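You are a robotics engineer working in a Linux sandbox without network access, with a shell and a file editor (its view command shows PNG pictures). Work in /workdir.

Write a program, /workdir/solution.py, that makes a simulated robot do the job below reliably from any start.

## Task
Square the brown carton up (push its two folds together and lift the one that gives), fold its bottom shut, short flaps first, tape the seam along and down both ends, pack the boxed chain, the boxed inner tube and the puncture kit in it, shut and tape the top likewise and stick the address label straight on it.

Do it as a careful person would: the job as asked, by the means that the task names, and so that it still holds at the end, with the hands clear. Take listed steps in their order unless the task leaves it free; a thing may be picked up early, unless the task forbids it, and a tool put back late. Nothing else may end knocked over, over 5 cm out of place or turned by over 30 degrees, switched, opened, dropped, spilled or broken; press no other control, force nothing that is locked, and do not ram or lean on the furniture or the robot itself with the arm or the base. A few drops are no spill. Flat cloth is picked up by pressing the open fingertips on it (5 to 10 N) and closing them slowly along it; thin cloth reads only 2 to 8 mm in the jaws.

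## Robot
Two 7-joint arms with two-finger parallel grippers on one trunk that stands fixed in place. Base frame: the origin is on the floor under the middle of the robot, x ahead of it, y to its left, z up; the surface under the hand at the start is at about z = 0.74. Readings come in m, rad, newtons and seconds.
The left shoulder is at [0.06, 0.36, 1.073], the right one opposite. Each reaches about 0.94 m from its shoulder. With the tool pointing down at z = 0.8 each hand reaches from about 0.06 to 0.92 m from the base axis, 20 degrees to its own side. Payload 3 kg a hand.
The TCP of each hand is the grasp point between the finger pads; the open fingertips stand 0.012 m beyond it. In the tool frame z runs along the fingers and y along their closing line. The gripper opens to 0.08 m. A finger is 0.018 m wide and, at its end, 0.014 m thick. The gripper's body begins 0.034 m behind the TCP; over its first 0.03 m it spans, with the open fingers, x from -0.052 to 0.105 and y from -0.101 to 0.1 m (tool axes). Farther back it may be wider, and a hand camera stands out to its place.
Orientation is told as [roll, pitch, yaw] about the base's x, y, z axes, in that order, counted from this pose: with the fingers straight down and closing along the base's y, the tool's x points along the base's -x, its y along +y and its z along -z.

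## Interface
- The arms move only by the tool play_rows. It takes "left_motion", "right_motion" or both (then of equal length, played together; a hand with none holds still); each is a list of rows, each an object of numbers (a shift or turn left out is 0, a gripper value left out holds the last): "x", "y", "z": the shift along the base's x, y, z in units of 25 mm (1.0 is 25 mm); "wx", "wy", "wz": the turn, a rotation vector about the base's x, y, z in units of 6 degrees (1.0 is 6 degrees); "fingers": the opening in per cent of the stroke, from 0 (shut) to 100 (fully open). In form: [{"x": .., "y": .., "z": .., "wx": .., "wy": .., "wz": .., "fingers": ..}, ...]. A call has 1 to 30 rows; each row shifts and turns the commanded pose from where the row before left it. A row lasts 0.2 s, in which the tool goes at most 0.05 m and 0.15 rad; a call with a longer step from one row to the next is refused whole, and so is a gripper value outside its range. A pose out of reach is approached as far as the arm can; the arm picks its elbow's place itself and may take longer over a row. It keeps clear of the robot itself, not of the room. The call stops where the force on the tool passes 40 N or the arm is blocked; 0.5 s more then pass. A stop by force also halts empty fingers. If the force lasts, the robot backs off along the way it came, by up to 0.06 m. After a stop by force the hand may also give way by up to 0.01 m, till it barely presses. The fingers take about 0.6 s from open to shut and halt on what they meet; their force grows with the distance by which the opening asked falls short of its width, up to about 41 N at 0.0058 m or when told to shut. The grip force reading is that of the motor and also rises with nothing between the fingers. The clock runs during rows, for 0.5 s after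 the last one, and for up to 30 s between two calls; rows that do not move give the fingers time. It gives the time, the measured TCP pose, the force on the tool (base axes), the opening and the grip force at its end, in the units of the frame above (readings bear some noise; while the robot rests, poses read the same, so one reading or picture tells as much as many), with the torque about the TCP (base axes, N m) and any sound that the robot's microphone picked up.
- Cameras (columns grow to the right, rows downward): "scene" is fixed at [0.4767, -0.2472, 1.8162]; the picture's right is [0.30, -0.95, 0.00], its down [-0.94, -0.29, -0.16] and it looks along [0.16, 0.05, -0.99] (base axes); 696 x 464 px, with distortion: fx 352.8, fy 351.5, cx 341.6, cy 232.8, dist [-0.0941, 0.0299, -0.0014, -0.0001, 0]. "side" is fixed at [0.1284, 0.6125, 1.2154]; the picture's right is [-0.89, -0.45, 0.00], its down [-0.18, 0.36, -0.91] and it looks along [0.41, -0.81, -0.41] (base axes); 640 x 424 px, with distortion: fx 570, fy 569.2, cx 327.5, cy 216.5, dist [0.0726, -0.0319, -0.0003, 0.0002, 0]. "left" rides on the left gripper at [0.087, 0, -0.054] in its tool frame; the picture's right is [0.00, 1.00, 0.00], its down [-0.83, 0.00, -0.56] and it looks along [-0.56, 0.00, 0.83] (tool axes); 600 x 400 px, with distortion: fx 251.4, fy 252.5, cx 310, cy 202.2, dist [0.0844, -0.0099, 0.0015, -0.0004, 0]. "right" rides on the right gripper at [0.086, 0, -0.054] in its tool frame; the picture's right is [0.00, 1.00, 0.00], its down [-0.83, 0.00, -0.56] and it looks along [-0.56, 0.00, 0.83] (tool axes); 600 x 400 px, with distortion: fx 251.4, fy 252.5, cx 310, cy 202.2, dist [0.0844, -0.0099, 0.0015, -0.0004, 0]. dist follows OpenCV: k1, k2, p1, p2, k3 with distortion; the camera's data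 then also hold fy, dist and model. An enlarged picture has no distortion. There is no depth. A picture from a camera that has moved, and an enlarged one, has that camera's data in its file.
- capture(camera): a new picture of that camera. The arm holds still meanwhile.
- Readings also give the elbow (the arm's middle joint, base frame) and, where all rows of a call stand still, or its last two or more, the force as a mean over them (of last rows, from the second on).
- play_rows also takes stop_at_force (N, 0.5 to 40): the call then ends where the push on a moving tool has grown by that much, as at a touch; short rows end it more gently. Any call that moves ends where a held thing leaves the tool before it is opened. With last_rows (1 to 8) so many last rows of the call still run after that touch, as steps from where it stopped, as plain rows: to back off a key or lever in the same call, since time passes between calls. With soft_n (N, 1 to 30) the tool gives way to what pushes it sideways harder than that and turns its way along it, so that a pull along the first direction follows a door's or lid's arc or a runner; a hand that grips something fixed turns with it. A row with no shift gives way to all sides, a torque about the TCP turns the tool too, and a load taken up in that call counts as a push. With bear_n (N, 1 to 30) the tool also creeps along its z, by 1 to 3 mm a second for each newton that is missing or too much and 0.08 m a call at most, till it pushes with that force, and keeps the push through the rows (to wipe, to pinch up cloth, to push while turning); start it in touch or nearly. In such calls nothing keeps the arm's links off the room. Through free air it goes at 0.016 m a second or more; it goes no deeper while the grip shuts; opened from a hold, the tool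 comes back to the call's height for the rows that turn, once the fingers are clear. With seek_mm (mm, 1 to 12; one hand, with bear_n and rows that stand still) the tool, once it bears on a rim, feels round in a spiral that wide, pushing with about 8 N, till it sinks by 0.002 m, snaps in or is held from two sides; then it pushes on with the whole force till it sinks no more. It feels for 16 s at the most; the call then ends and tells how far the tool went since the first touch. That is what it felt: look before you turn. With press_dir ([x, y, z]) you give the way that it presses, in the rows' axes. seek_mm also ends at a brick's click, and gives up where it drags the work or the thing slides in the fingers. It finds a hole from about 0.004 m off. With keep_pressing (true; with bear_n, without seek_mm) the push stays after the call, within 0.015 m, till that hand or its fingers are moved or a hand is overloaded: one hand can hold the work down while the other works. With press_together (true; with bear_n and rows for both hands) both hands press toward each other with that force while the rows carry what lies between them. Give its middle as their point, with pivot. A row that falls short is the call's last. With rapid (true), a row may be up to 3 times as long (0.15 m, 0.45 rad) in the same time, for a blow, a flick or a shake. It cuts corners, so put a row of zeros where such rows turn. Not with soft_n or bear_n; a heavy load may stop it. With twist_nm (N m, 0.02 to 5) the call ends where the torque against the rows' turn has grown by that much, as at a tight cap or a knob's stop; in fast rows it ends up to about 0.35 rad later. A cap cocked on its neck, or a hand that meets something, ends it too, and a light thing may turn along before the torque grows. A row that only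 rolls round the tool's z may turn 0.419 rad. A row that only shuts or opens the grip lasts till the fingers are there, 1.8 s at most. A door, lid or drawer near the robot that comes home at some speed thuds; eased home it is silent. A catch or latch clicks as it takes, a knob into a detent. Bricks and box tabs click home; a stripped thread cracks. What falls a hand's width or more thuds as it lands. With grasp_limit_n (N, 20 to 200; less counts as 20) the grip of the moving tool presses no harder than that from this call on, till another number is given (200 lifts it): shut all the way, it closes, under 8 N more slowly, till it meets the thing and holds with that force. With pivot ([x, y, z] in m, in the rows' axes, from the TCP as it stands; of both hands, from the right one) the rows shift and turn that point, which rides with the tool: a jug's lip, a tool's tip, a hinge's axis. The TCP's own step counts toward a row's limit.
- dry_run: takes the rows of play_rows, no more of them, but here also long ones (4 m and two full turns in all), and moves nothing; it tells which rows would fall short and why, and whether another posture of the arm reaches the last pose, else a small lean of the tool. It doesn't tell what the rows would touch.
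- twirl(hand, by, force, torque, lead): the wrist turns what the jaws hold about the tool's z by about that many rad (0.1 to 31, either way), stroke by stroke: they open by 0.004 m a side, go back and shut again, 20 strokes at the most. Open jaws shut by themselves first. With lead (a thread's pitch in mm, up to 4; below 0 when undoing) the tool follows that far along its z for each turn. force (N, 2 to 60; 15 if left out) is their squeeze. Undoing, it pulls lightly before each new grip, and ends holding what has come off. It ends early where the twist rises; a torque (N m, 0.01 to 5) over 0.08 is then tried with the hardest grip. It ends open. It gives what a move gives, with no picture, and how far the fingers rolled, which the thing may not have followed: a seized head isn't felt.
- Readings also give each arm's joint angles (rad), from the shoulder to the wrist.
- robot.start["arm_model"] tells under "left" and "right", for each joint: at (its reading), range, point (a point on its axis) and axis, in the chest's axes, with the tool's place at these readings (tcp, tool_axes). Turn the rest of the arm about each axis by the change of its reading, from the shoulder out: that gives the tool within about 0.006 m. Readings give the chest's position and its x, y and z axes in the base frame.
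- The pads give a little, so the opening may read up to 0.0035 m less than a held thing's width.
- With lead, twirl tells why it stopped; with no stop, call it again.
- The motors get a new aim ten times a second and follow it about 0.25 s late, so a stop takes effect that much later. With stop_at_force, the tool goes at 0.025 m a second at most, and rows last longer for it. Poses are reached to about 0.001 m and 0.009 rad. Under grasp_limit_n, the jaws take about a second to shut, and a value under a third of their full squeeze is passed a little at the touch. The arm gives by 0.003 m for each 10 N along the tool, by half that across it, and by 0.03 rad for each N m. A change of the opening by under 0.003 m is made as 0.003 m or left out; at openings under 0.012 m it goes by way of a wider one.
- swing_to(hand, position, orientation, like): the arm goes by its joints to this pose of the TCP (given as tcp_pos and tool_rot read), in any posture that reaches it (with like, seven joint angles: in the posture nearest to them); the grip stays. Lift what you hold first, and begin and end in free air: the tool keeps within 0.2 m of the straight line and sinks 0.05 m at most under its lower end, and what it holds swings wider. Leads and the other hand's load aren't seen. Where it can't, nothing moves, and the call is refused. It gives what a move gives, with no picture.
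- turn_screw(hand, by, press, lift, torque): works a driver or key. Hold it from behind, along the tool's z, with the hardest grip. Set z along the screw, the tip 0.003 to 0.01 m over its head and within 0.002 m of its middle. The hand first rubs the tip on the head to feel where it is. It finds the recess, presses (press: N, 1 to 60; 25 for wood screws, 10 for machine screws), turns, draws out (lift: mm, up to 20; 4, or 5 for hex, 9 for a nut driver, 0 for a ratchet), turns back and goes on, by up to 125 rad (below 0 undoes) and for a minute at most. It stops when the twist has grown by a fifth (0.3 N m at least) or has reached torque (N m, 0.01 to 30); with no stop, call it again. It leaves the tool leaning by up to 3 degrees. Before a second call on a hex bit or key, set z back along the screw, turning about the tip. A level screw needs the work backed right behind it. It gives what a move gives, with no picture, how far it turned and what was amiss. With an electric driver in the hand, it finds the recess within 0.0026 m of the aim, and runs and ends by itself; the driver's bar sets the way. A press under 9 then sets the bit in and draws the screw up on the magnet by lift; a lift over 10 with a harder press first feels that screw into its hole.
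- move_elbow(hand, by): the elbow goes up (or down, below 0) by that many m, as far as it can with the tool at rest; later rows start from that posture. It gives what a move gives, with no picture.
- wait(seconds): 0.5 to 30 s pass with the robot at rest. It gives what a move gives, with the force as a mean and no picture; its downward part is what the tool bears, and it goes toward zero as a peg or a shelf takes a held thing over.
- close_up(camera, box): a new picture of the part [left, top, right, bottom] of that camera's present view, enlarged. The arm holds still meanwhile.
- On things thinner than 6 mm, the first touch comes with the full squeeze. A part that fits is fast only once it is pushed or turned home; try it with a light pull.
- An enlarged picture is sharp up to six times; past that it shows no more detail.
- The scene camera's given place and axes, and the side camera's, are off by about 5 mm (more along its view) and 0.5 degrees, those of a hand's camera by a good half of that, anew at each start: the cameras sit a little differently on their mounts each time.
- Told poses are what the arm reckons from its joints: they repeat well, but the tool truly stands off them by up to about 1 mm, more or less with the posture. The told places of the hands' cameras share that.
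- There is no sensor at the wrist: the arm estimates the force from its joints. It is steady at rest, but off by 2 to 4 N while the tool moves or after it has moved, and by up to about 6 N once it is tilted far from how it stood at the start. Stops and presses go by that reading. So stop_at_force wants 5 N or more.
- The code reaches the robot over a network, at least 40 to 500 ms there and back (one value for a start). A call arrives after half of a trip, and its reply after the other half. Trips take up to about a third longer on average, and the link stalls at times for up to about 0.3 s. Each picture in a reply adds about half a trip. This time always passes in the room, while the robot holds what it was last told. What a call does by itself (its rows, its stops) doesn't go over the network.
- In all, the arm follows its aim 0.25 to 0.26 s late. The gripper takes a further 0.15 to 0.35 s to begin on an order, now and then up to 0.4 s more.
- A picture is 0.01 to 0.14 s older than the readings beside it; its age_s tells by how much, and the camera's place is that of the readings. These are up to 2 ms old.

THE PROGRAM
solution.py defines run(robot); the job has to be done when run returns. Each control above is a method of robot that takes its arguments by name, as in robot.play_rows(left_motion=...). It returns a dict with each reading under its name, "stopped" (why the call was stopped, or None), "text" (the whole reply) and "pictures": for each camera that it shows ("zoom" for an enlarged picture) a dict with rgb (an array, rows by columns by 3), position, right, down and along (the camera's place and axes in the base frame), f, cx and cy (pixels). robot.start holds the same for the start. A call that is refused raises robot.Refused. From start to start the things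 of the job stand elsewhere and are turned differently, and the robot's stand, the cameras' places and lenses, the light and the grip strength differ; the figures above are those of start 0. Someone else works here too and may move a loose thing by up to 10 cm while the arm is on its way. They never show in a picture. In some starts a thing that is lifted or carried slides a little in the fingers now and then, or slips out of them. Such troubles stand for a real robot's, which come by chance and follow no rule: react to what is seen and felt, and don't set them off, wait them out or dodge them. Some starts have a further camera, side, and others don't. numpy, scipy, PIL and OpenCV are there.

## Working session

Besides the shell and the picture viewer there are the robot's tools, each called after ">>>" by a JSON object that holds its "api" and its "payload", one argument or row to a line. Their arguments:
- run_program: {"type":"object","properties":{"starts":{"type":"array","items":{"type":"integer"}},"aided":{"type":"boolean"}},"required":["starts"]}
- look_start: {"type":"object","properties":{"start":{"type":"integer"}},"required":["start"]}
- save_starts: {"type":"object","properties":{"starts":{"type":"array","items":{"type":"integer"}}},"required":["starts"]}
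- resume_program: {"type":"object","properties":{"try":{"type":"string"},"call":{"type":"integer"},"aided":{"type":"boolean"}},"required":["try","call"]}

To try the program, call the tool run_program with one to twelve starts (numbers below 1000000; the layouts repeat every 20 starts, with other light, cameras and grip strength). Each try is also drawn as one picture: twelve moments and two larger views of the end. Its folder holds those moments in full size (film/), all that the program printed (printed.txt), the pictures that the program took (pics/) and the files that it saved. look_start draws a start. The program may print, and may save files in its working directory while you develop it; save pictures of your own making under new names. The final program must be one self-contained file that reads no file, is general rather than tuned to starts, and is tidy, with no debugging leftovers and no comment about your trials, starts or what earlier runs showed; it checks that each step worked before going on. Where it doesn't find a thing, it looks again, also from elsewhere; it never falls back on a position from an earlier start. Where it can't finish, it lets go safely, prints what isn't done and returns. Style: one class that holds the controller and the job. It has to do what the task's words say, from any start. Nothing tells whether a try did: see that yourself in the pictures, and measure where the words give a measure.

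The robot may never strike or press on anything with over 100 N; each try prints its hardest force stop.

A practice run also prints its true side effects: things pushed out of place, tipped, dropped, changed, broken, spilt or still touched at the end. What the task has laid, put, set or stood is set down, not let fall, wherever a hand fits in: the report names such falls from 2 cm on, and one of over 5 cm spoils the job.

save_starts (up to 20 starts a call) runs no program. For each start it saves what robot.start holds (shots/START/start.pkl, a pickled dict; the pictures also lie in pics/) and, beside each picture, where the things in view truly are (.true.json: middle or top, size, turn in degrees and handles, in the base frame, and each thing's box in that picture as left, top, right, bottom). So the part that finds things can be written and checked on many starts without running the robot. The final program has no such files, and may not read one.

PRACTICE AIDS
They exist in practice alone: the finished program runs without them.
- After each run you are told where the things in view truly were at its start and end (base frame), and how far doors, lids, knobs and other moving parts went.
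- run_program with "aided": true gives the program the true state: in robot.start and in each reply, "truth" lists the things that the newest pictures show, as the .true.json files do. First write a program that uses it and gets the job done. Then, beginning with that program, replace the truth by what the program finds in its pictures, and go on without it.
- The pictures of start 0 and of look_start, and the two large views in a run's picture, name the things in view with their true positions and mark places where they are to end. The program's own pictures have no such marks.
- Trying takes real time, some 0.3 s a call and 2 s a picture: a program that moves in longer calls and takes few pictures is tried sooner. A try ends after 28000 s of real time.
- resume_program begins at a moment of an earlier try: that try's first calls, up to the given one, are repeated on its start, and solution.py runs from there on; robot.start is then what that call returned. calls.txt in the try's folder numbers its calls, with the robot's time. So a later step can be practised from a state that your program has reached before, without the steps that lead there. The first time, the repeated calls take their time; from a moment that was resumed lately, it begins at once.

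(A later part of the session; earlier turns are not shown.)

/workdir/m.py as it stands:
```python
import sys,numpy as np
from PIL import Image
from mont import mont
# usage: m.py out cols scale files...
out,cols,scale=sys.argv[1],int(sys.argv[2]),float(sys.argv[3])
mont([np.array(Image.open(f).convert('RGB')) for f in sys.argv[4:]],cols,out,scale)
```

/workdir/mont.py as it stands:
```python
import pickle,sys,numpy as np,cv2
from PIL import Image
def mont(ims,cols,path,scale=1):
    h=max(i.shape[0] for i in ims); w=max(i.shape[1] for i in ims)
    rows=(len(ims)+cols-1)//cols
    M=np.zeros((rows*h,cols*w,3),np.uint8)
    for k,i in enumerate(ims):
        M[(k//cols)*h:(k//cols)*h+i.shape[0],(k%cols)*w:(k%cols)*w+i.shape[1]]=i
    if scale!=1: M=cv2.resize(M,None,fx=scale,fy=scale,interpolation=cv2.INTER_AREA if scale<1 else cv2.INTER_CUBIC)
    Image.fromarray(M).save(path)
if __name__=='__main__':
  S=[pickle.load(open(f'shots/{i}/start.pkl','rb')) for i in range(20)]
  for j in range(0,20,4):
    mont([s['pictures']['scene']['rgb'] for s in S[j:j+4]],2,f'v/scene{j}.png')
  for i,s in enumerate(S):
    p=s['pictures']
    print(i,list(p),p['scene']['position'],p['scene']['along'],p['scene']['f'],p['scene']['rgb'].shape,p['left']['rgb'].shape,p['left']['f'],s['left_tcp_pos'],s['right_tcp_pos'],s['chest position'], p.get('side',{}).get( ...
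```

View /workdir/runs/094_start418/film.png

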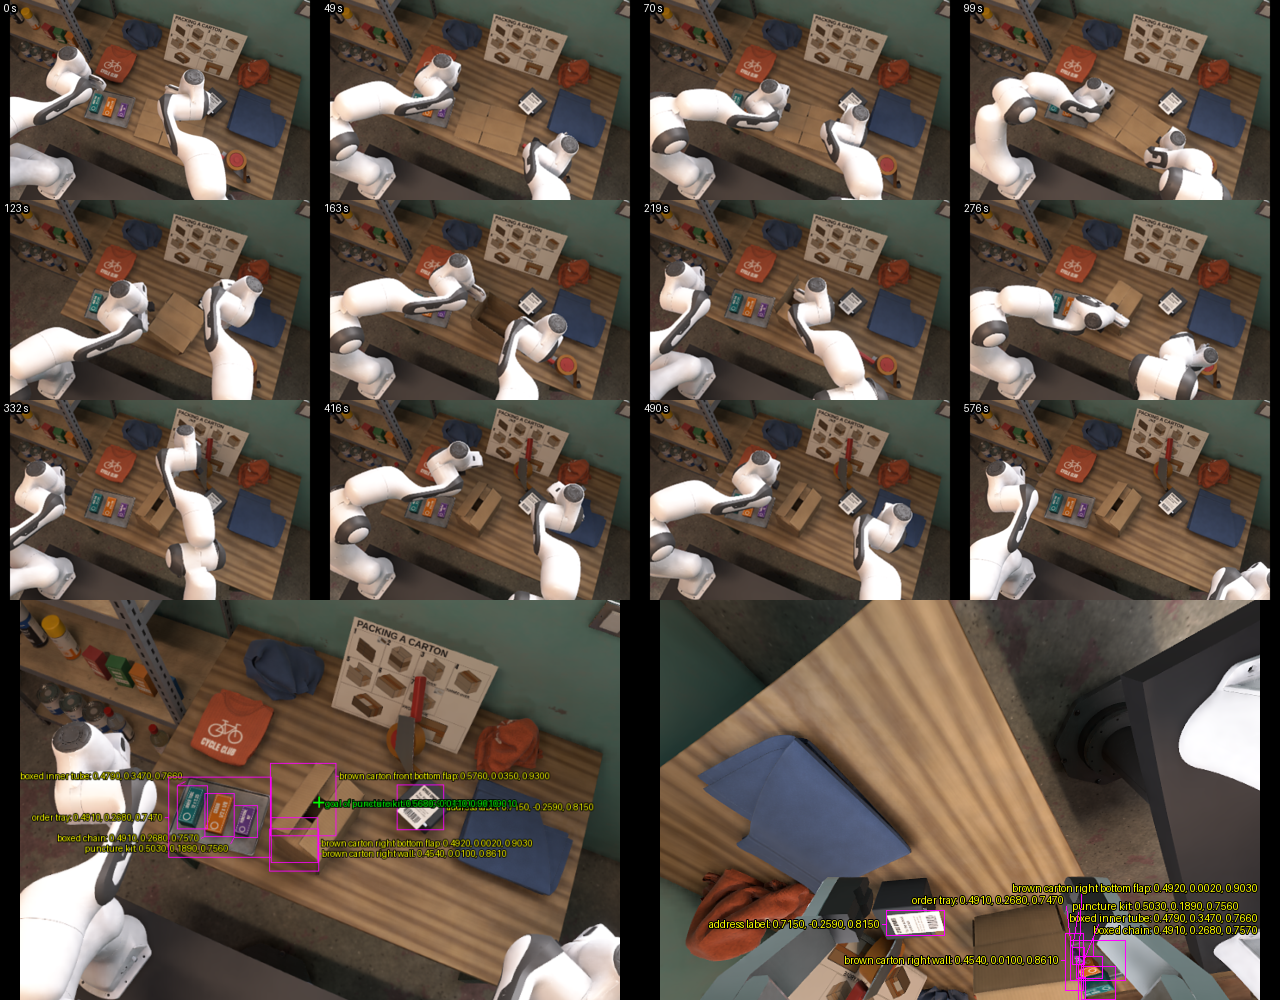

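View /workdir/runs/094_start414/film.png

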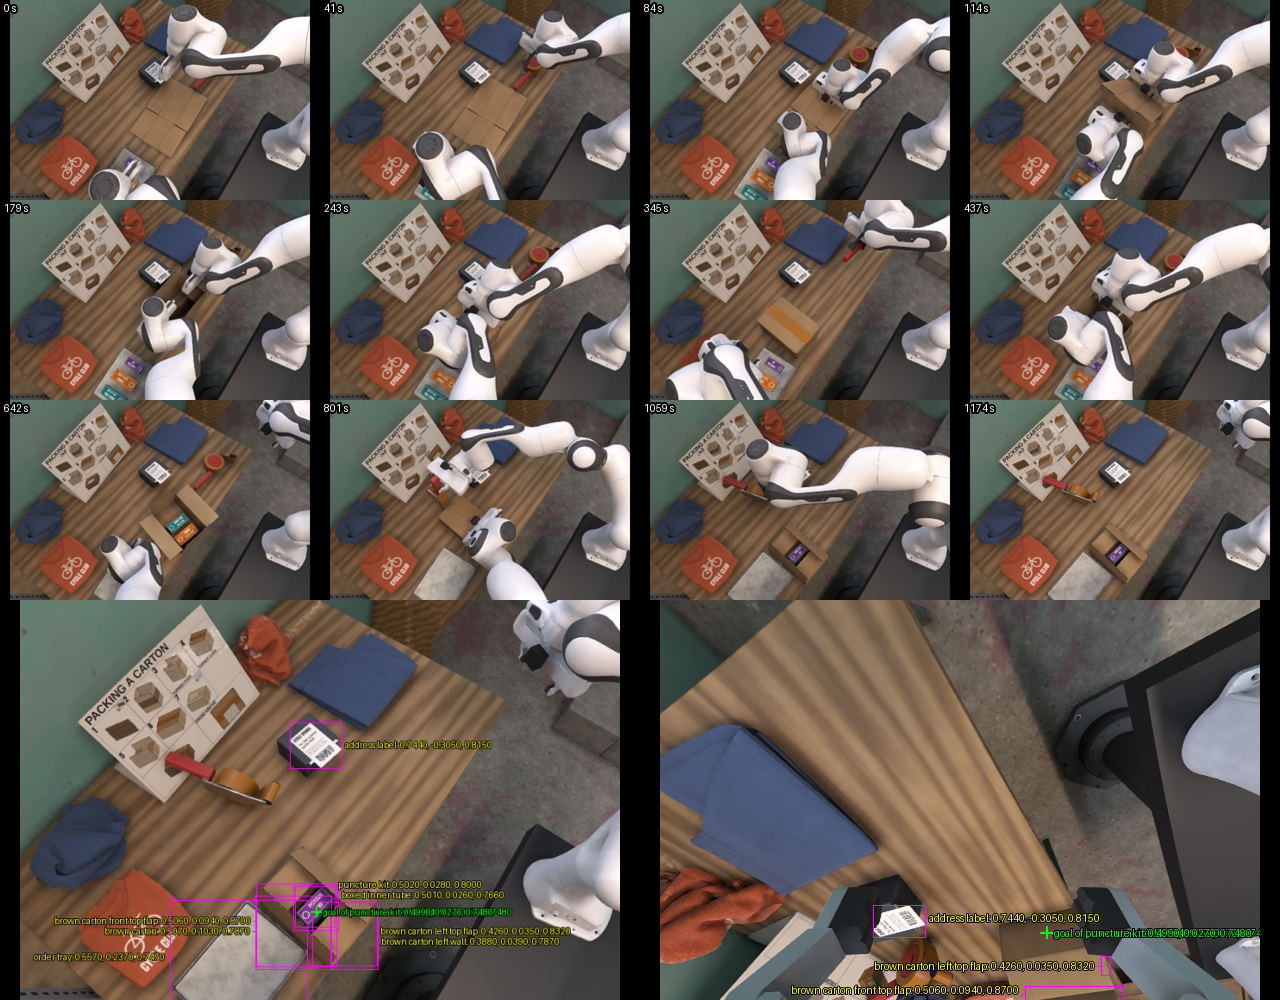

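```bash
cd /workdir && python3 m.py v/a.png 3 0.7 runs/094_start414/pics/{145_right,150_right,375_right,381_right,409_left,410_right}.png runs/094_start418/pics/{133_right,151_right,169_right}.png; grep -n "^GUN\|def gun_boxes" -A1 src/a_head.py | head -20; awk '/def gun_boxes/,/^def [a-fh-z]/' src/a_head.py | head -20; grep -h "held thing left\|has slipped" runs/0[5678]*/log.txt | cut -c1-150 | sort | uniq | head -40
```

```text
43:GUN_GRIP = np.array([-0.031, -0.0178, 0.027])
44:GUN_ROLLER = np.array([0.1418, -0.0481, 0.029])
45:GUN_HUB = np.array([0.0362, 0.0103, 0.054])
46:GUN_SAG = 16                                      # degrees that it can turn in the jaws before it meets the hand
47-
--
210:def gun_boxes(under_handle=0.016):
211-    return [block((-0.152, -0.022), (-0.0288, -0.0068), (under_handle, 0.042)),
def gun_boxes(under_handle=0.016):
    return [block((-0.152, -0.022), (-0.0288, -0.0068), (under_handle, 0.042)),
            block((-0.018, 0.09), (-0.044, 0.064), (0, 0.054)),
            block((0.09, 0.154), (-0.06, 0.0), (0, 0.054)),
            block((-0.045, -0.018), (-0.02, 0.032), (0, 0.02))]


SOLIDS = {name: goods_boxes(name) for name in GOODS} | {
    TRAY_NAME: [(Z * TRAY[2] / 2, EYE, vec(*TRAY) / 2)], GUN: gun_boxes(0),
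    LABEL_NAME: feeder_boxes() + [block((-LABEL[0] / 2, 0), (-LABEL[1] / 2, LABEL[1] / 2), (0.03, LABEL_HEIGHT))]}


def outline(boxes, spacing=0.007, shortest=0.008):
   FAIL Failure('stopped in row 1 (right hand): the held thing left the tool; the commanded pose is now the measured one') ['f:1645', 'tape:1343', 'tr
   FAIL Failure('stopped in row 5 (right hand): the held thing left the tool; the commanded pose is now the measured one') ['f:1645', 'tape:1343', 'tr
   FAIL stopped in row 10 (right hand): the held thing left the tool; the commanded pose is now th ['__call__:1715', 'f:1828', 'tape:1489', 'run_tape:
   FAIL stopped in row 3 (right hand): the held thing left the tool; the commanded pose is now the ['__call__:1774', 'f:1890', 'pack:1612', 'put_in:16
   FAIL stopped in row 4 (left hand): the held thing left the tool; the commanded pose is now the  ['__call__:1740', 'f:1856', 'pack:1583', 'put_in:15
   FAIL stopped in row 4 (left hand): the held thing left the tool; the commanded pose is now the  ['f:1789', 'pack:1534', 'put_in:1544', 'take:1332',
   FAIL stopped in row 4 (right hand): the held thing left the tool; the commanded pose is now the ['__call__:1763', 'f:1879', 'tape:1532', 'run_tape:
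   FAIL stopped in row 4 (right hand): the held thing left the tool; the commanded pose is now the ['__call__:1774', 'f:1890', 'pack:1612', 'put_in:16
   FAIL stopped in row 5 (left hand): the held thing left the tool; the commanded pose is now the  ['f:1682', 'pack:1461', 'travel:629', 'move:570']
   FAIL stopped in row 5 (right hand): the held thing left the tool; the commanded pose is now the ['__call__:1774', 'f:1890', 'tape:1541', 'run_tape:
   FAIL stopped in row 5 (right hand): the held thing left the tool; the commanded pose is now the ['f:1719', 'pack:1466', 'put_in:1481', 'travel:631'
   FAIL stopped in row 7 (right hand): the held thing left the tool; the commanded pose is now the ['__call__:1715', 'f:1828', 'tape:1489', 'run_tape:
   FAIL stopped in row 7 (right hand): the held thing left the tool; the commanded pose is now the ['f:1800', 'tape:1470', 'run_tape:1463', 'put_down:
   FAIL stopped in row 8 (right hand): the held thing left the tool; the commanded pose is now the ['f:1719', 'tape:1397', 'put_down:1305', 'travel:63
   FAIL stopped in row 9 (right hand): the held thing left the tool; the commanded pose is now the ['__call__:1740', 'f:1856', 'tape:1512', 'run_tape:
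   FAIL stopped in row 9 (right hand): the held thing left the tool; the commanded pose is now the ['f:1799', 'tape:1469', 'run_tape:1433', 'travel:64
   stop call 160 travel: stopped in row 5 (right hand): the held thing left the tool; the commanded pose is now the measured one
   stop call 174 travel: stopped in row 3 (right hand): the held thing left the tool; the commanded pose is now the measured one
   stop call 177 travel: stopped in row 8 (right hand): the held thing left the tool; the commanded pose is now the measured one
   stop call 200 travel: stopped in row 5 (right hand): the held thing left the tool; the commanded pose is now the measured one
   stop call 201 step: stopped in row 4 (right hand): the held thing left the tool; the commanded pose is now the measured one
   stop call 219 travel: stopped in row 5 (left hand): the held thing left the tool; the commanded pose is now the measured one
   stop call 255 step: stopped in row 4 (left hand): the held thing left the tool; the commanded pose is now the measured one
   stop call 259 travel: stopped in row 1 (right hand): the held thing left the tool; the commanded pose is now the measured one
   stop call 263 step: stopped in row 4 (left hand): the held thing left the tool; the commanded pose is now the measured one
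   stop call 278 travel: stopped in row 7 (right hand): the held thing left the tool; the commanded pose is now the measured one
   stop call 278 travel: stopped in row 9 (right hand): the held thing left the tool; the commanded pose is now the measured one
   stop call 284 step: stopped in row 4 (right hand): the held thing left the tool; the commanded pose is now the measured one
   stop call 285 travel: stopped in row 9 (right hand): the held thing left the tool; the commanded pose is now the measured one
   stop call 300 travel: stopped in row 7 (right hand): the held thing left the tool; the commanded pose is now the measured one
   stop call 312 travel: stopped in row 10 (right hand): the held thing left the tool; the commanded pose is now the measured one
   stop call 367 travel: stopped in row 5 (right hand): the held thing left the tool; the commanded pose is now the measured one
   stop call 369 travel: stopped in row 20 (right hand): the held thing left the tool; the commanded pose is now the measured one
```

View /workdir/v/a.png

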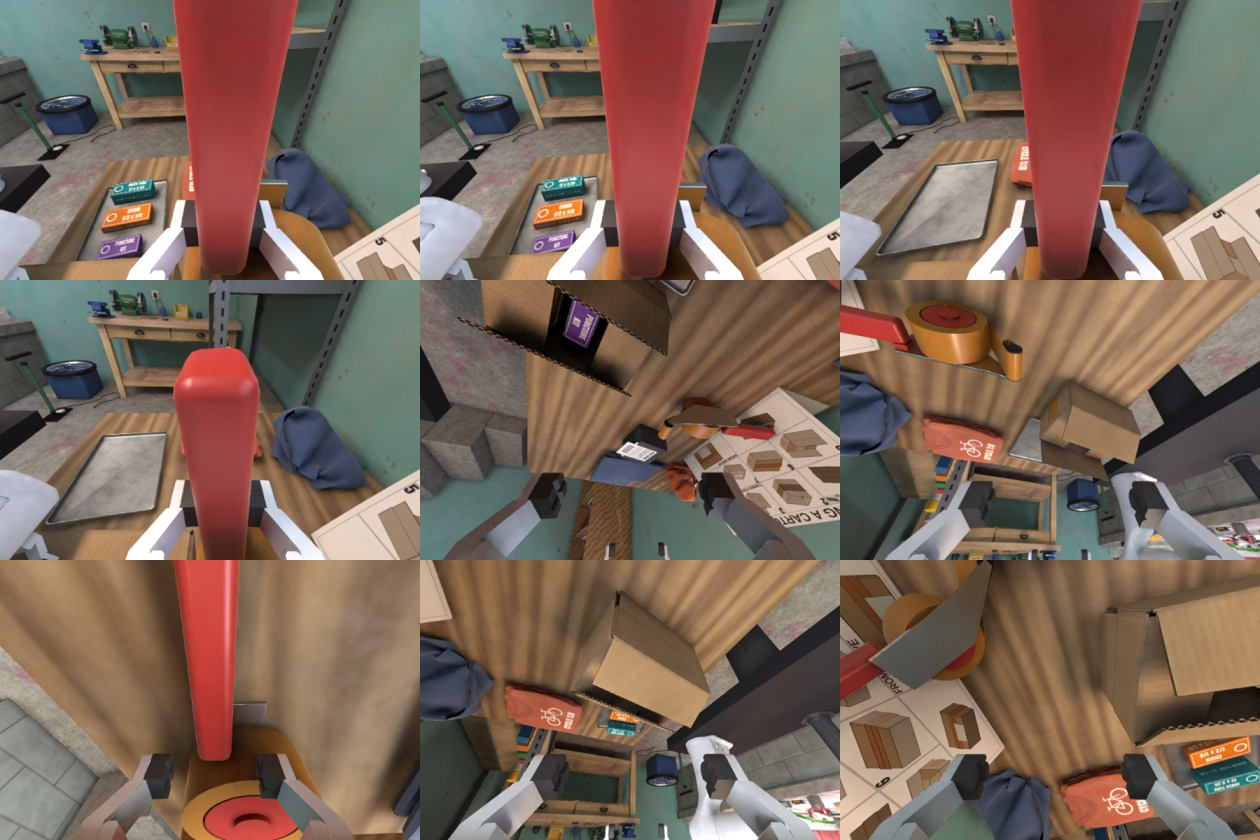

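```bash
cd /workdir; wc -l src/*; cat src/a_head.py; cat src/d_plan.py
```

```text
   307 src/a_head.py
   233 src/a_paths.py
   163 src/b_arm.py
   244 src/c_see.py
   145 src/d_plan.py
   686 src/e_job.py
   140 src/z_dev.py
  1918 total
"""Erect, pack, tape and label a carton with a two-armed robot.

Places are (x, y, heading in degrees) on the table. A hand pose is (TCP position,
tool axes as columns). A box is (centre, axes as columns, half sizes). Shapes and
hand paths are laid out in a thing's own frame, with heights above the table.
"""
import contextlib
import functools
import itertools
import math
import re
from types import SimpleNamespace

import cv2
import numpy as np
from scipy.optimize import least_squares
from scipy.spatial.transform import Rotation
from scipy.stats import siegelslopes

X, Y, Z = EYE = np.eye(3)
TABLE = 0.74
SIDE = {"left": 1, "right": -1}
STROKE = 0.08                                     # full opening of the jaws
CAMERA = np.array([0.087, 0, -0.054])             # in the tool frame
ROW_UNITS = np.repeat([0.025, math.radians(6)], 3)
ATTEMPTS = 5                                      # at each step of the job

# The carton, measured between the middles of its boards.
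LENGTH, WIDTH, WALL, FLAP, BOARD = 0.224, 0.154, 0.091, 0.076, 0.004
FOLDS, FOLD_HEIGHT = 0.37, 0.0037                 # lying flat: fold to fold, and the lower fold over the table
HINGE = {"inverted": FLAP + WALL, "upright": WALL + BOARD / 2}   # upper long flaps

CHAIN, TUBE, KIT = "boxed chain", "boxed inner tube", "puncture kit"
TRAY_NAME, LABEL_NAME, GUN, FLAT = "tray", "label", "tape gun", "flat carton"
GOODS = {CHAIN: (0.115, 0.052, 0.026), TUBE: (0.110, 0.045, 0.045), KIT: (0.085, 0.040, 0.024)}
CEILING = {FLAT: 0.11, "lying": 0.19, "inverted": 0.265, "on end": 0.255, "upright": 0.195}
TRAY, TRAY_FLOOR = (0.19, 0.26, 0.014), 0.004
LABEL, LABEL_HEIGHT = (0.114, 0.076), 0.075
CARTON_FIT = 0.18                                 # the least fit that counts as seeing the carton
PACKED_FIT = {CHAIN: 0.46, TUBE: 0.3, KIT: 0.3}   # likewise for things in it; the chain has the colour of lit board

# The tape gun lying on its side, x from the handle toward the roller.
GUN_GRIP = np.array([-0.031, -0.0178, 0.027])
GUN_ROLLER = np.array([0.1418, -0.0481, 0.029])
GUN_HUB = np.array([0.0362, 0.0103, 0.054])
GUN_SAG = 16                                      # degrees that it can turn in the jaws before it meets the hand

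# Rough postures, from the shoulder to the wrist; the left arm's readings are mirrored.
BESIDE = (0.0, 0.6, 0.3, 1.9, 0.6, 0.9, -1.6)
ABOVE = (0.0, 0.3, 0.0, 2.2, 0.0, 0.7, 0.0)
WITH_GUN = (0.0, 0.6, 0.15, 1.64, 1.7, 1.26, 0.87)
WITH_LABEL = (-0.15, 0.61, 0.21, 1.97, -2.39, 0.3, 0.87)


class Failure(Exception):
    """A step could not be made to work."""


def vec(*values):
    return np.array(values, float)


def unit(v):
    return v / np.linalg.norm(v, axis=-1, keepdims=True)


def sin(degrees):
    return np.sin(np.radians(degrees))


def cos(degrees):
    return np.cos(np.radians(degrees))


def bearing_of(v):
    return math.degrees(math.atan2(v[1], v[0]))


def wrap(degrees, middle=0.0, period=360.0):
    """The equivalent angle that is nearest to middle."""
    return (degrees - middle + period / 2) % period - period / 2 + middle


def rot(axis, degrees):
    return Rotation.from_rotvec(np.multiply.outer(np.radians(degrees), axis)).as_matrix()


def down(yaw):
    """Tool axes with the fingers pointing down."""
    return rot(Z, yaw) @ np.diag([-1.0, 1.0, -1.0])


def flank(side, lean, swing=0.0):
    """Tool axes on the +y or -y side of a thing: jaws along x, fingers leaning inward."""
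    return rot(Y, -swing) @ rot(X, -side * lean) @ down(-side * 90)


def tip(point, axes, edge=0.0):
    """The hand pose that puts the fingertips (or an edge of them) at a point."""
    return point - axes @ vec(edge, 0, 0.012), axes


def origin(place):
    return vec(place[0], place[1], TABLE)


def placed(place, thing):
    """A hand pose or a box, from a thing's frame into the base frame."""
    turn = rot(Z, place[2])
    return (origin(place) + turn @ thing[0], turn @ thing[1], *thing[2:])


def seen_from(place, pose):
    """A pose, from the base frame into a thing's frame."""
    turn = rot(Z, -place[2])
    return turn @ (pose[0] - origin(place)), turn @ pose[1]


def key_at(place, key):
    return {hand: placed(place, pose) for hand, pose in key.items()}


def shifted(place, x=0.0, y=0.0, heading=0.0):
    return vec(*(origin(place) + rot(Z, place[2]) @ vec(x, y, 0))[:2], place[2] + heading)


def apart(place, other_place):
    """How far two places differ; a degree counts as 2 mm."""
    return np.linalg.norm((place - other_place) * vec(1, 1, 0.002), axis=-1)


def block(x, y, z):
    """An axis-parallel box from its three ranges."""
    low, high = np.array([x, y, z], float).T
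    return (low + high) / 2, EYE, (high - low) / 2


def hand_boxes(pose, gap):
    """Fingers, body, camera and wrist of a hand."""
    parts = [block((-0.03, 0.03), (-0.102, 0.102), (-0.1, -0.034)),
             block((-0.055, -0.03), (-0.02, 0.02), (-0.087, -0.046)),
             block((0.075, 0.113), (-0.018, 0.018), (-0.085, -0.052)),
             block((-0.088, 0.045), (-0.045, 0.045), (-0.155, -0.11)),
             block((-0.05, 0.05), (-0.05, 0.05), (-0.25, -0.155))]
    for s in (1, -1):
        parts += [block((-0.009, 0.009), sorted((s * gap / 2, s * (gap / 2 + 0.014))), (-0.01, 0.012)),
                  block((-0.011, 0.011), sorted((s * gap / 2, s * (gap / 2 + 0.026))), (-0.034, -0.01))]
    return [(pose[0] + pose[1] @ c, pose[1] @ axes, half) for c, axes, half in parts]


def carton_boxes(stance, angles=(0, 0, 0, 0, 0)):
    """The boards of the carton.

    The angles are those of the upper flaps at -x, +x, -y and +y (0 is straight up,
    90 is shut) and the skew of the walls. Its length is along x, but along y when lying.
    """
    if stance == FLAT:
        return flat_boxes()
    boards, slant = [], rot(Z, angles[4])
    for i, s in enumerate((-1, 1)):
        walls = ((slant @ (s * Y * WIDTH / 2), rot(Z, s * 90), LENGTH, WALL, angles[2 + i]),
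                 (s * X * LENGTH / 2, slant @ rot(Z, 90 - s * 90), WIDTH - BOARD, WALL - 2 * BOARD, angles[i]))
        for centre, axes, width, height, angle in walls:
            boards.append((centre, axes, vec(BOARD, width + BOARD, height) / 2))
            for up, bend in ((1, angle), (-1, 90 * (stance == "upright"))):
                flap = axes @ rot(Y, -up * bend)
                boards.append((centre + up * (Z * height + flap[:, 2] * FLAP) / 2, flap,
                               vec(BOARD, width - BOARD / 2, FLAP) / 2))
    if stance == "lying":
        turn, middle = rot(Z, -90) @ rot(X, 90), Z * (WIDTH * cos(angles[4]) + BOARD) / 2
    elif stance == "on end":
        turn, middle = rot(Y, -90), vec(BOARD / 2 - FLAP, 0, LENGTH + BOARD) / 2
    else:
        turn, middle = EYE, Z * (HINGE[stance] - WALL / 2)
    return [(turn @ c + middle, turn @ axes, half) for c, axes, half in boards]


def flat_boxes():
    """The flat carton; the fold that gives is at -y."""
    boards, fold, slit = [], FOLDS / 2, (LENGTH - WIDTH) / 2
    for start, end, band, z in ((slit, fold, WALL / 2 - BOARD, (BOARD, 0.0105)),
                                (-fold, slit, WALL / 2, (BOARD, 0.0125)),
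                                (-slit, fold, WALL / 2, (0, BOARD)),
                                (-fold, -slit, WALL / 2 - BOARD, (0, BOARD))):
        boards.append(block((-band, band), (start, end), z))
        boards += [block(sorted((s * band, s * (band + FLAP))), (start + 0.0028, end - 0.0028), z) for s in (1, -1)]
    return boards


def goods_boxes(name, floor=TRAY_FLOOR):
    size = vec(*GOODS[name])
    return [(Z * (floor + size[2] / 2), EYE, size / 2)]


def tray_boxes():
    x, y, z = TRAY[0] / 2, TRAY[1] / 2, (0, TRAY[2])
    return [box for s in (1, -1) for box in (block(sorted((s * x, s * (x - 0.008))), (-y, y), z),
                                             block((-x, x), sorted((s * y, s * (y - 0.008))), z))]


def label_boxes(height):
    return [(Z * height, EYE, vec(*LABEL, 0.0004) / 2)]


def feeder_boxes():
    """The feeder, in the frame of the label that lies on it."""
    return [block((-0.034, 0.085), (-0.06, 0.06), (0, LABEL_HEIGHT - 0.001))]


def gun_boxes(under_handle=0.016):
    return [block((-0.152, -0.022), (-0.0288, -0.0068), (under_handle, 0.042)),
            block((-0.018, 0.09), (-0.044, 0.064), (0, 0.054)),
            block((0.09, 0.154), (-0.06, 0.0), (0, 0.054)),
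            block((-0.045, -0.018), (-0.02, 0.032), (0, 0.02))]


SOLIDS = {name: goods_boxes(name) for name in GOODS} | {
    TRAY_NAME: [(Z * TRAY[2] / 2, EYE, vec(*TRAY) / 2)], GUN: gun_boxes(0),
    LABEL_NAME: feeder_boxes() + [block((-LABEL[0] / 2, 0), (-LABEL[1] / 2, LABEL[1] / 2), (0.03, LABEL_HEIGHT))]}


def outline(boxes, spacing=0.007, shortest=0.008):
    """Points along the edges of boxes, with the directions of those edges."""
    points, directions = [], []
    for centre, axes, half in boxes:
        for k in range(3):
            if 2 * half[k] < shortest:
                continue
            count = max(2, round(2 * half[k] / spacing))
            along = np.outer((2 * np.arange(count) + 1) / count - 1, axes[:, k] * half[k])
            a, b = (axes[:, j] * half[j] for j in range(3) if j != k)
            for corner in (a + b, a - b, b - a, -a - b):
                points.append(centre + corner + along)
                directions.append(np.tile(axes[:, k], (count, 1)))
    return np.vstack(points), np.vstack(directions)


def shape(boxes, rings=(), colour=None):
    """What a camera sees of a thing: solid boxes, edges (also level rings) and the first box's colour."""
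    points, directions = outline(boxes)
    for centre, radius in rings:
        angles = np.linspace(0, 360, round(radius * 1000), endpoint=False)
        spokes = rot(Z, angles) @ X
        points = np.vstack([points, centre + radius * spokes])
        directions = np.vstack([directions, np.cross(Z, spokes)])
    return SimpleNamespace(boxes=boxes, points=points, directions=directions, colour=colour)


def colours_of(rgb, usual):
    """Hue, saturation, and brightness as a multiple of the usual one."""
    hue, saturation, value = cv2.split(cv2.cvtColor(rgb.astype(np.float32), cv2.COLOR_RGB2HSV))
    return hue, saturation, value / usual


def tint(hue, span, saturation):
    return lambda h, s, v: (abs(wrap(h - hue)) < span) & (s > saturation)


def cloth_colour(h, s, v):
    return tint(10, 12, 0.55)(h, s, v) | tint(220, 25, 0.25)(h, s, v)


SHAPES = {
    KIT: shape(goods_boxes(KIT), colour=tint(278, 35, 0.15)),
    CHAIN: shape(goods_boxes(CHAIN), colour=lambda h, s, v: tint(24, 12, 0.2)(h, s, v) & (v * (0.3 + s) > 1.05)),
    TUBE: shape(goods_boxes(TUBE), colour=tint(175, 35, 0.15)),
    GUN: shape(gun_boxes()[:1], [(GUN_HUB, 0.037), (GUN_HUB, 0.054), (vec(*GUN_ROLLER[:2], 0.055), 0.012)],
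               colour=tint(0, 13, 0.45)),
    LABEL_NAME: shape(label_boxes(LABEL_HEIGHT), colour=lambda h, s, v: (s < 0.28) & (v > 1.15)),
    TRAY_NAME: shape(tray_boxes()),
    FLAT: shape(flat_boxes())}


def hidden(points, eye, boxes):
    """Which points have a box between them and the eye."""
    blocked = np.zeros(len(points), bool)
    for centre, axes, half in boxes:
        start, way = (points - centre) @ axes, (eye - points) @ axes + 1e-12
        half = np.maximum(half - 0.0004, 0.0001)
        a, b = (-half - start) / way, (half - start) / way
        blocked |= np.maximum(np.minimum(a, b).max(1), 0) < np.minimum(np.maximum(a, b).min(1), 0.9)
    return blocked


def distance(points, boxes):
    """Signed distance from each point to the nearest box."""
    nearest = np.full(points.shape[:-1], 1.0)
    for centre, axes, half in boxes:
        outside = np.abs((points - centre) @ axes) - half
        gap = np.linalg.norm(np.maximum(outside, 0), axis=-1) + np.minimum(outside.max(-1), 0)
        nearest = np.minimum(nearest, gap)
    return nearest


def spread(places, points):
    """The points of a thing in the base frame, for each of many places."""
    c, s = cos(places[:, 2:3]), sin(places[:, 2:3])
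    x, y, z = points.T
    return np.stack(np.broadcast_arrays(places[:, :1] + c * x - s * y, places[:, 1:2] + s * x + c * y, z + TABLE), -1)


def lattice(middle, spans, steps):
    ranges = [m + step * np.arange(-round(span / step), round(span / step) + 1)
              for m, span, step in zip(middle, spans, steps)]
    return np.stack(np.meshgrid(*ranges, indexing="ij"), -1).reshape(-1, len(ranges))


    # -------------------------------------------------------- choosing where to work

    def kinematics(self, hand, joints):
        """TCP positions, tool axes and Jacobians for many postures."""
        model = self.arms[hand]
        turn, shift = np.tile(self.chest[1], (len(joints), 1, 1)), np.tile(self.chest[0], (len(joints), 1))
        axes, points = [], []
        for axis, point, angle in zip(model["axis"], model["point"], (joints - model["at"]).T):
            axes.append(turn @ axis)
            points.append(turn @ point + shift)
            turn = turn @ rot(unit(vec(*axis)), np.degrees(angle))
            shift = points[-1] - turn @ point
        tcp, axes = turn @ model["tcp"] + shift, np.stack(axes, 1)
        jacobian = np.concatenate([np.cross(axes, tcp[:, None] - np.stack(points, 1)), axes], 2)
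        return tcp, turn @ np.transpose(model["tool_axes"]), jacobian.transpose(0, 2, 1)

    def joint_margin(self, path, posture, places):
        """For each place, how far the joints keep from their limits along a path; below 0 if out of reach."""
        margin = np.ones(len(places))
        for hand in SIDE:
            low, high = np.transpose(self.arms[hand]["range"])
            low[3] = 0.55                              # a straighter elbow adds no reach
            low[5] += 0.15                             # the arm does not swing its elbow to spare this joint
            joints = np.tile(posture, (len(places), 1))
            for number, (position, axes, _) in enumerate(key[hand] for key in path if hand in key):
                position, axes = spread(places, position[None])[:, 0], rot(Z, places[:, 2]) @ axes
                for left_to_go in range(9 if number else 22, -1, -1):
                    tcp, tool, jacobian = self.kinematics(hand, joints)
                    error = np.c_[position - tcp, Rotation.from_matrix(axes @ tool.transpose(0, 2, 1)).as_rotvec()]
                    ease = (np.exp((low - joints) / 0.3) - np.exp((joints - high) / 0.3)) * 0.15 * (left_to_go > 3)
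                    wanted = error[..., None] - jacobian @ ease[..., None]
                    step = ease + (jacobian.transpose(0, 2, 1) @ np.linalg.solve(
                        jacobian @ jacobian.transpose(0, 2, 1) + 1e-4 * np.eye(6), wanted))[..., 0]
                    joints = np.clip(joints + step / np.maximum(1, abs(step).max(1, keepdims=True) / 0.4), low, high)
                miss = np.linalg.norm(error * vec(1, 1, 1, 0.2, 0.2, 0.2), axis=1)
                spare = np.minimum(joints - low, high - joints).min(1)
                margin = np.minimum(margin, np.where(miss > 0.002, -10 * miss, spare))
        return margin

    def arm_gap(self, wrists, places):
        """For each place, how far either wrist keeps from the other arm, as seen from above."""
        gaps, ends = [], [spread(places, points)[..., :2] for points in wrists.transpose(1, 0, 2)]
        for hand, own, foreign in zip(SIDE, ends, ends[::-1]):
            shoulder = (self.chest[0] + self.chest[1] @ self.arms[hand]["point"][1])[:2]
            arm, way = own - shoulder, foreign - shoulder
            part = np.clip((way * arm).sum(-1) / (arm * arm).sum(-1), 0, 1)
            gaps.append(np.linalg.norm(way - part[..., None] * arm, axis=-1).min(1, initial=1))
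        return np.min(gaps, axis=0)

    def obstacles(self, without=()):
        return self.clutter + [placed(place, box) for name, place in self.things.items() if name not in without
                               for box in SOLIDS[name]]

    def rate(self, job, places):
        """How well each place suits a piece of work: 1 is ample and 0 is the limit."""
        if isinstance(job, dict):
            return np.max([self.rate(way, places) for way in job.values()], axis=0)

        def room(points, boxes):
            return lambda some: distance(spread(some, points), boxes).min(1) / 0.02

        feet, obstacles = job.carton[job.carton[:, 2] < 0.005], self.obstacles()
        tests = [lambda some: (spread(some, feet)[..., 0].min(1) - self.edge + job.overhang) / 0.02,
                 lambda some: (self.arm_gap(job.wrists, some) - 0.14) / 0.04,
                 room(job.low[::9], obstacles), room(job.carton[::15], job.visitors),
                 room(job.low, obstacles), room(job.carton, job.visitors)]
        tests += [lambda some, part=part: self.joint_margin(*part, some) / 0.2 for part in job.parts]
        rating = np.ones(len(places))
        for test in tests:
            hopeful = np.flatnonzero(rating >= min(0, rating.max() - 0.3))
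            for part in np.array_split(hopeful, 1 + len(hopeful) // 300):
                rating[part] = np.minimum(rating[part], test(places[part]))
        return rating

    def best_place(self, jobs):
        """A place that suits the next piece of work, and as many of the following ones as can be."""
        places = lattice((0.56, -0.12, -4), (0.11, 0.21, 20), (0.01, 0.014, 5))
        rating = self.rate(jobs[0], places)
        places, rating = (a[rating >= min(0.4, rating.max())] for a in (places, rating))
        for job in jobs[1:]:
            further = np.minimum(rating, self.rate(job, places))
            if further.max() < 0.4:
                break
            places, rating = places[further >= 0.4], further[further >= 0.4]
        crowd = apart(places[:, None], places) < 0.025
        return places[np.argmax(rating + 0.01 * (crowd @ rating) - 0.008 * abs(places[:, 2] + 4))]

    @staticmethod
    def standing_ways(aside=0.0, *parts):
        """The hands may turn the lying carton over different parts of their swing."""
        return {swing: work(flat_boxes() if parts else carton_boxes("lying"), *parts,
                            ([{hand: (p + Y * aside, *rest) for hand, (p, *rest) in key.items()}
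                              for path in standing_up(swing) for key in path][::2], BESIDE), overhang=0.06)
                for swing in (29, 21)}

    def squaring_ways(self):
        _, bend, ease = squaring()
        return self.standing_ways(-0.025, ([at_folds(0.193, -0.193)] + bend[::3] + ease[::3] + ease[-2:], BESIDE))

    def taping_job(self, stance):
        paths = taping(stance)
        gun = paths.far_end[:2] + paths.rise[-1:] + paths.second_half[::6] + paths.descent + paths.away[:1]
        return work(carton_boxes(stance, (90, 90, 45, 45, 0)), (gun, WITH_GUN),
                    ([{"left": holding(0, 0.06, HINGE[stance], flank(1, 40))}], BESIDE),
                    errand=self.gun_errand())

    def gun_errand(self):
        return [key_at(self.things[GUN], {"right": (GUN_GRIP, down(0), None)})]

    @staticmethod
    def turning_job():
        return work(carton_boxes("inverted"),
                    *(([key for path in flip for key in path][::2], BESIDE) for flip in turning_over()))

    @staticmethod
    def splaying_job():
        return work(carton_boxes("upright"), (splaying()[0][::3], BESIDE))

    def packing_ways(self, name):
        """For each hand that can pick a thing up: how it does so, and what that asks of the carton's place."""
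        ways, place = {}, self.things[name]
        for hand, side in SIDE.items():
            margins = {yaw: self.joint_margin([raised(grasping(name, hand, yaw), z) for z in (0.2, 0)],
                                              ABOVE[:6] + (-math.radians(abs(yaw)),), place[None])[0]
                       for yaw in (0, -180 * side)}
            yaw = max(margins, key=lambda y: margins[y] + 0.2 * (y == 0))
            if margins[yaw] > 0.05:
                fetch = [key_at(place, raised(grasping(name, hand, yaw), z)) for z in (0, 0.04, 0.08, 0.12)]
                ways[hand, yaw] = work(carton_boxes("upright", (0, 0, -79, -79, 0)),
                                       ([raised(lowering(name, hand), z) for z in (0.2, 0)], BESIDE), errand=fetch)
        if not ways:
            raise Failure(f"the {name} is out of reach")
        return ways

    @staticmethod
    def shutting_job():
        return work(carton_boxes("upright"),
                    ([short_fold("upright", 0, 0.1, 0.012), short_fold("upright", 135, 0.036)], BESIDE),
                    (scooping("left")[:6] + scooping("right")[:6], BESIDE))

    def labelling_job(self, aside=0.0):
        boxes = [(centre + Y * aside, *rest) for centre, *rest in carton_boxes("upright", (90, 90, 90, 90, 0))]
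        return work(boxes, (laying(HINGE["upright"])[::3], WITH_LABEL),
                    errand=[key_at(self.things[LABEL_NAME], key) for key in peeling()])
```

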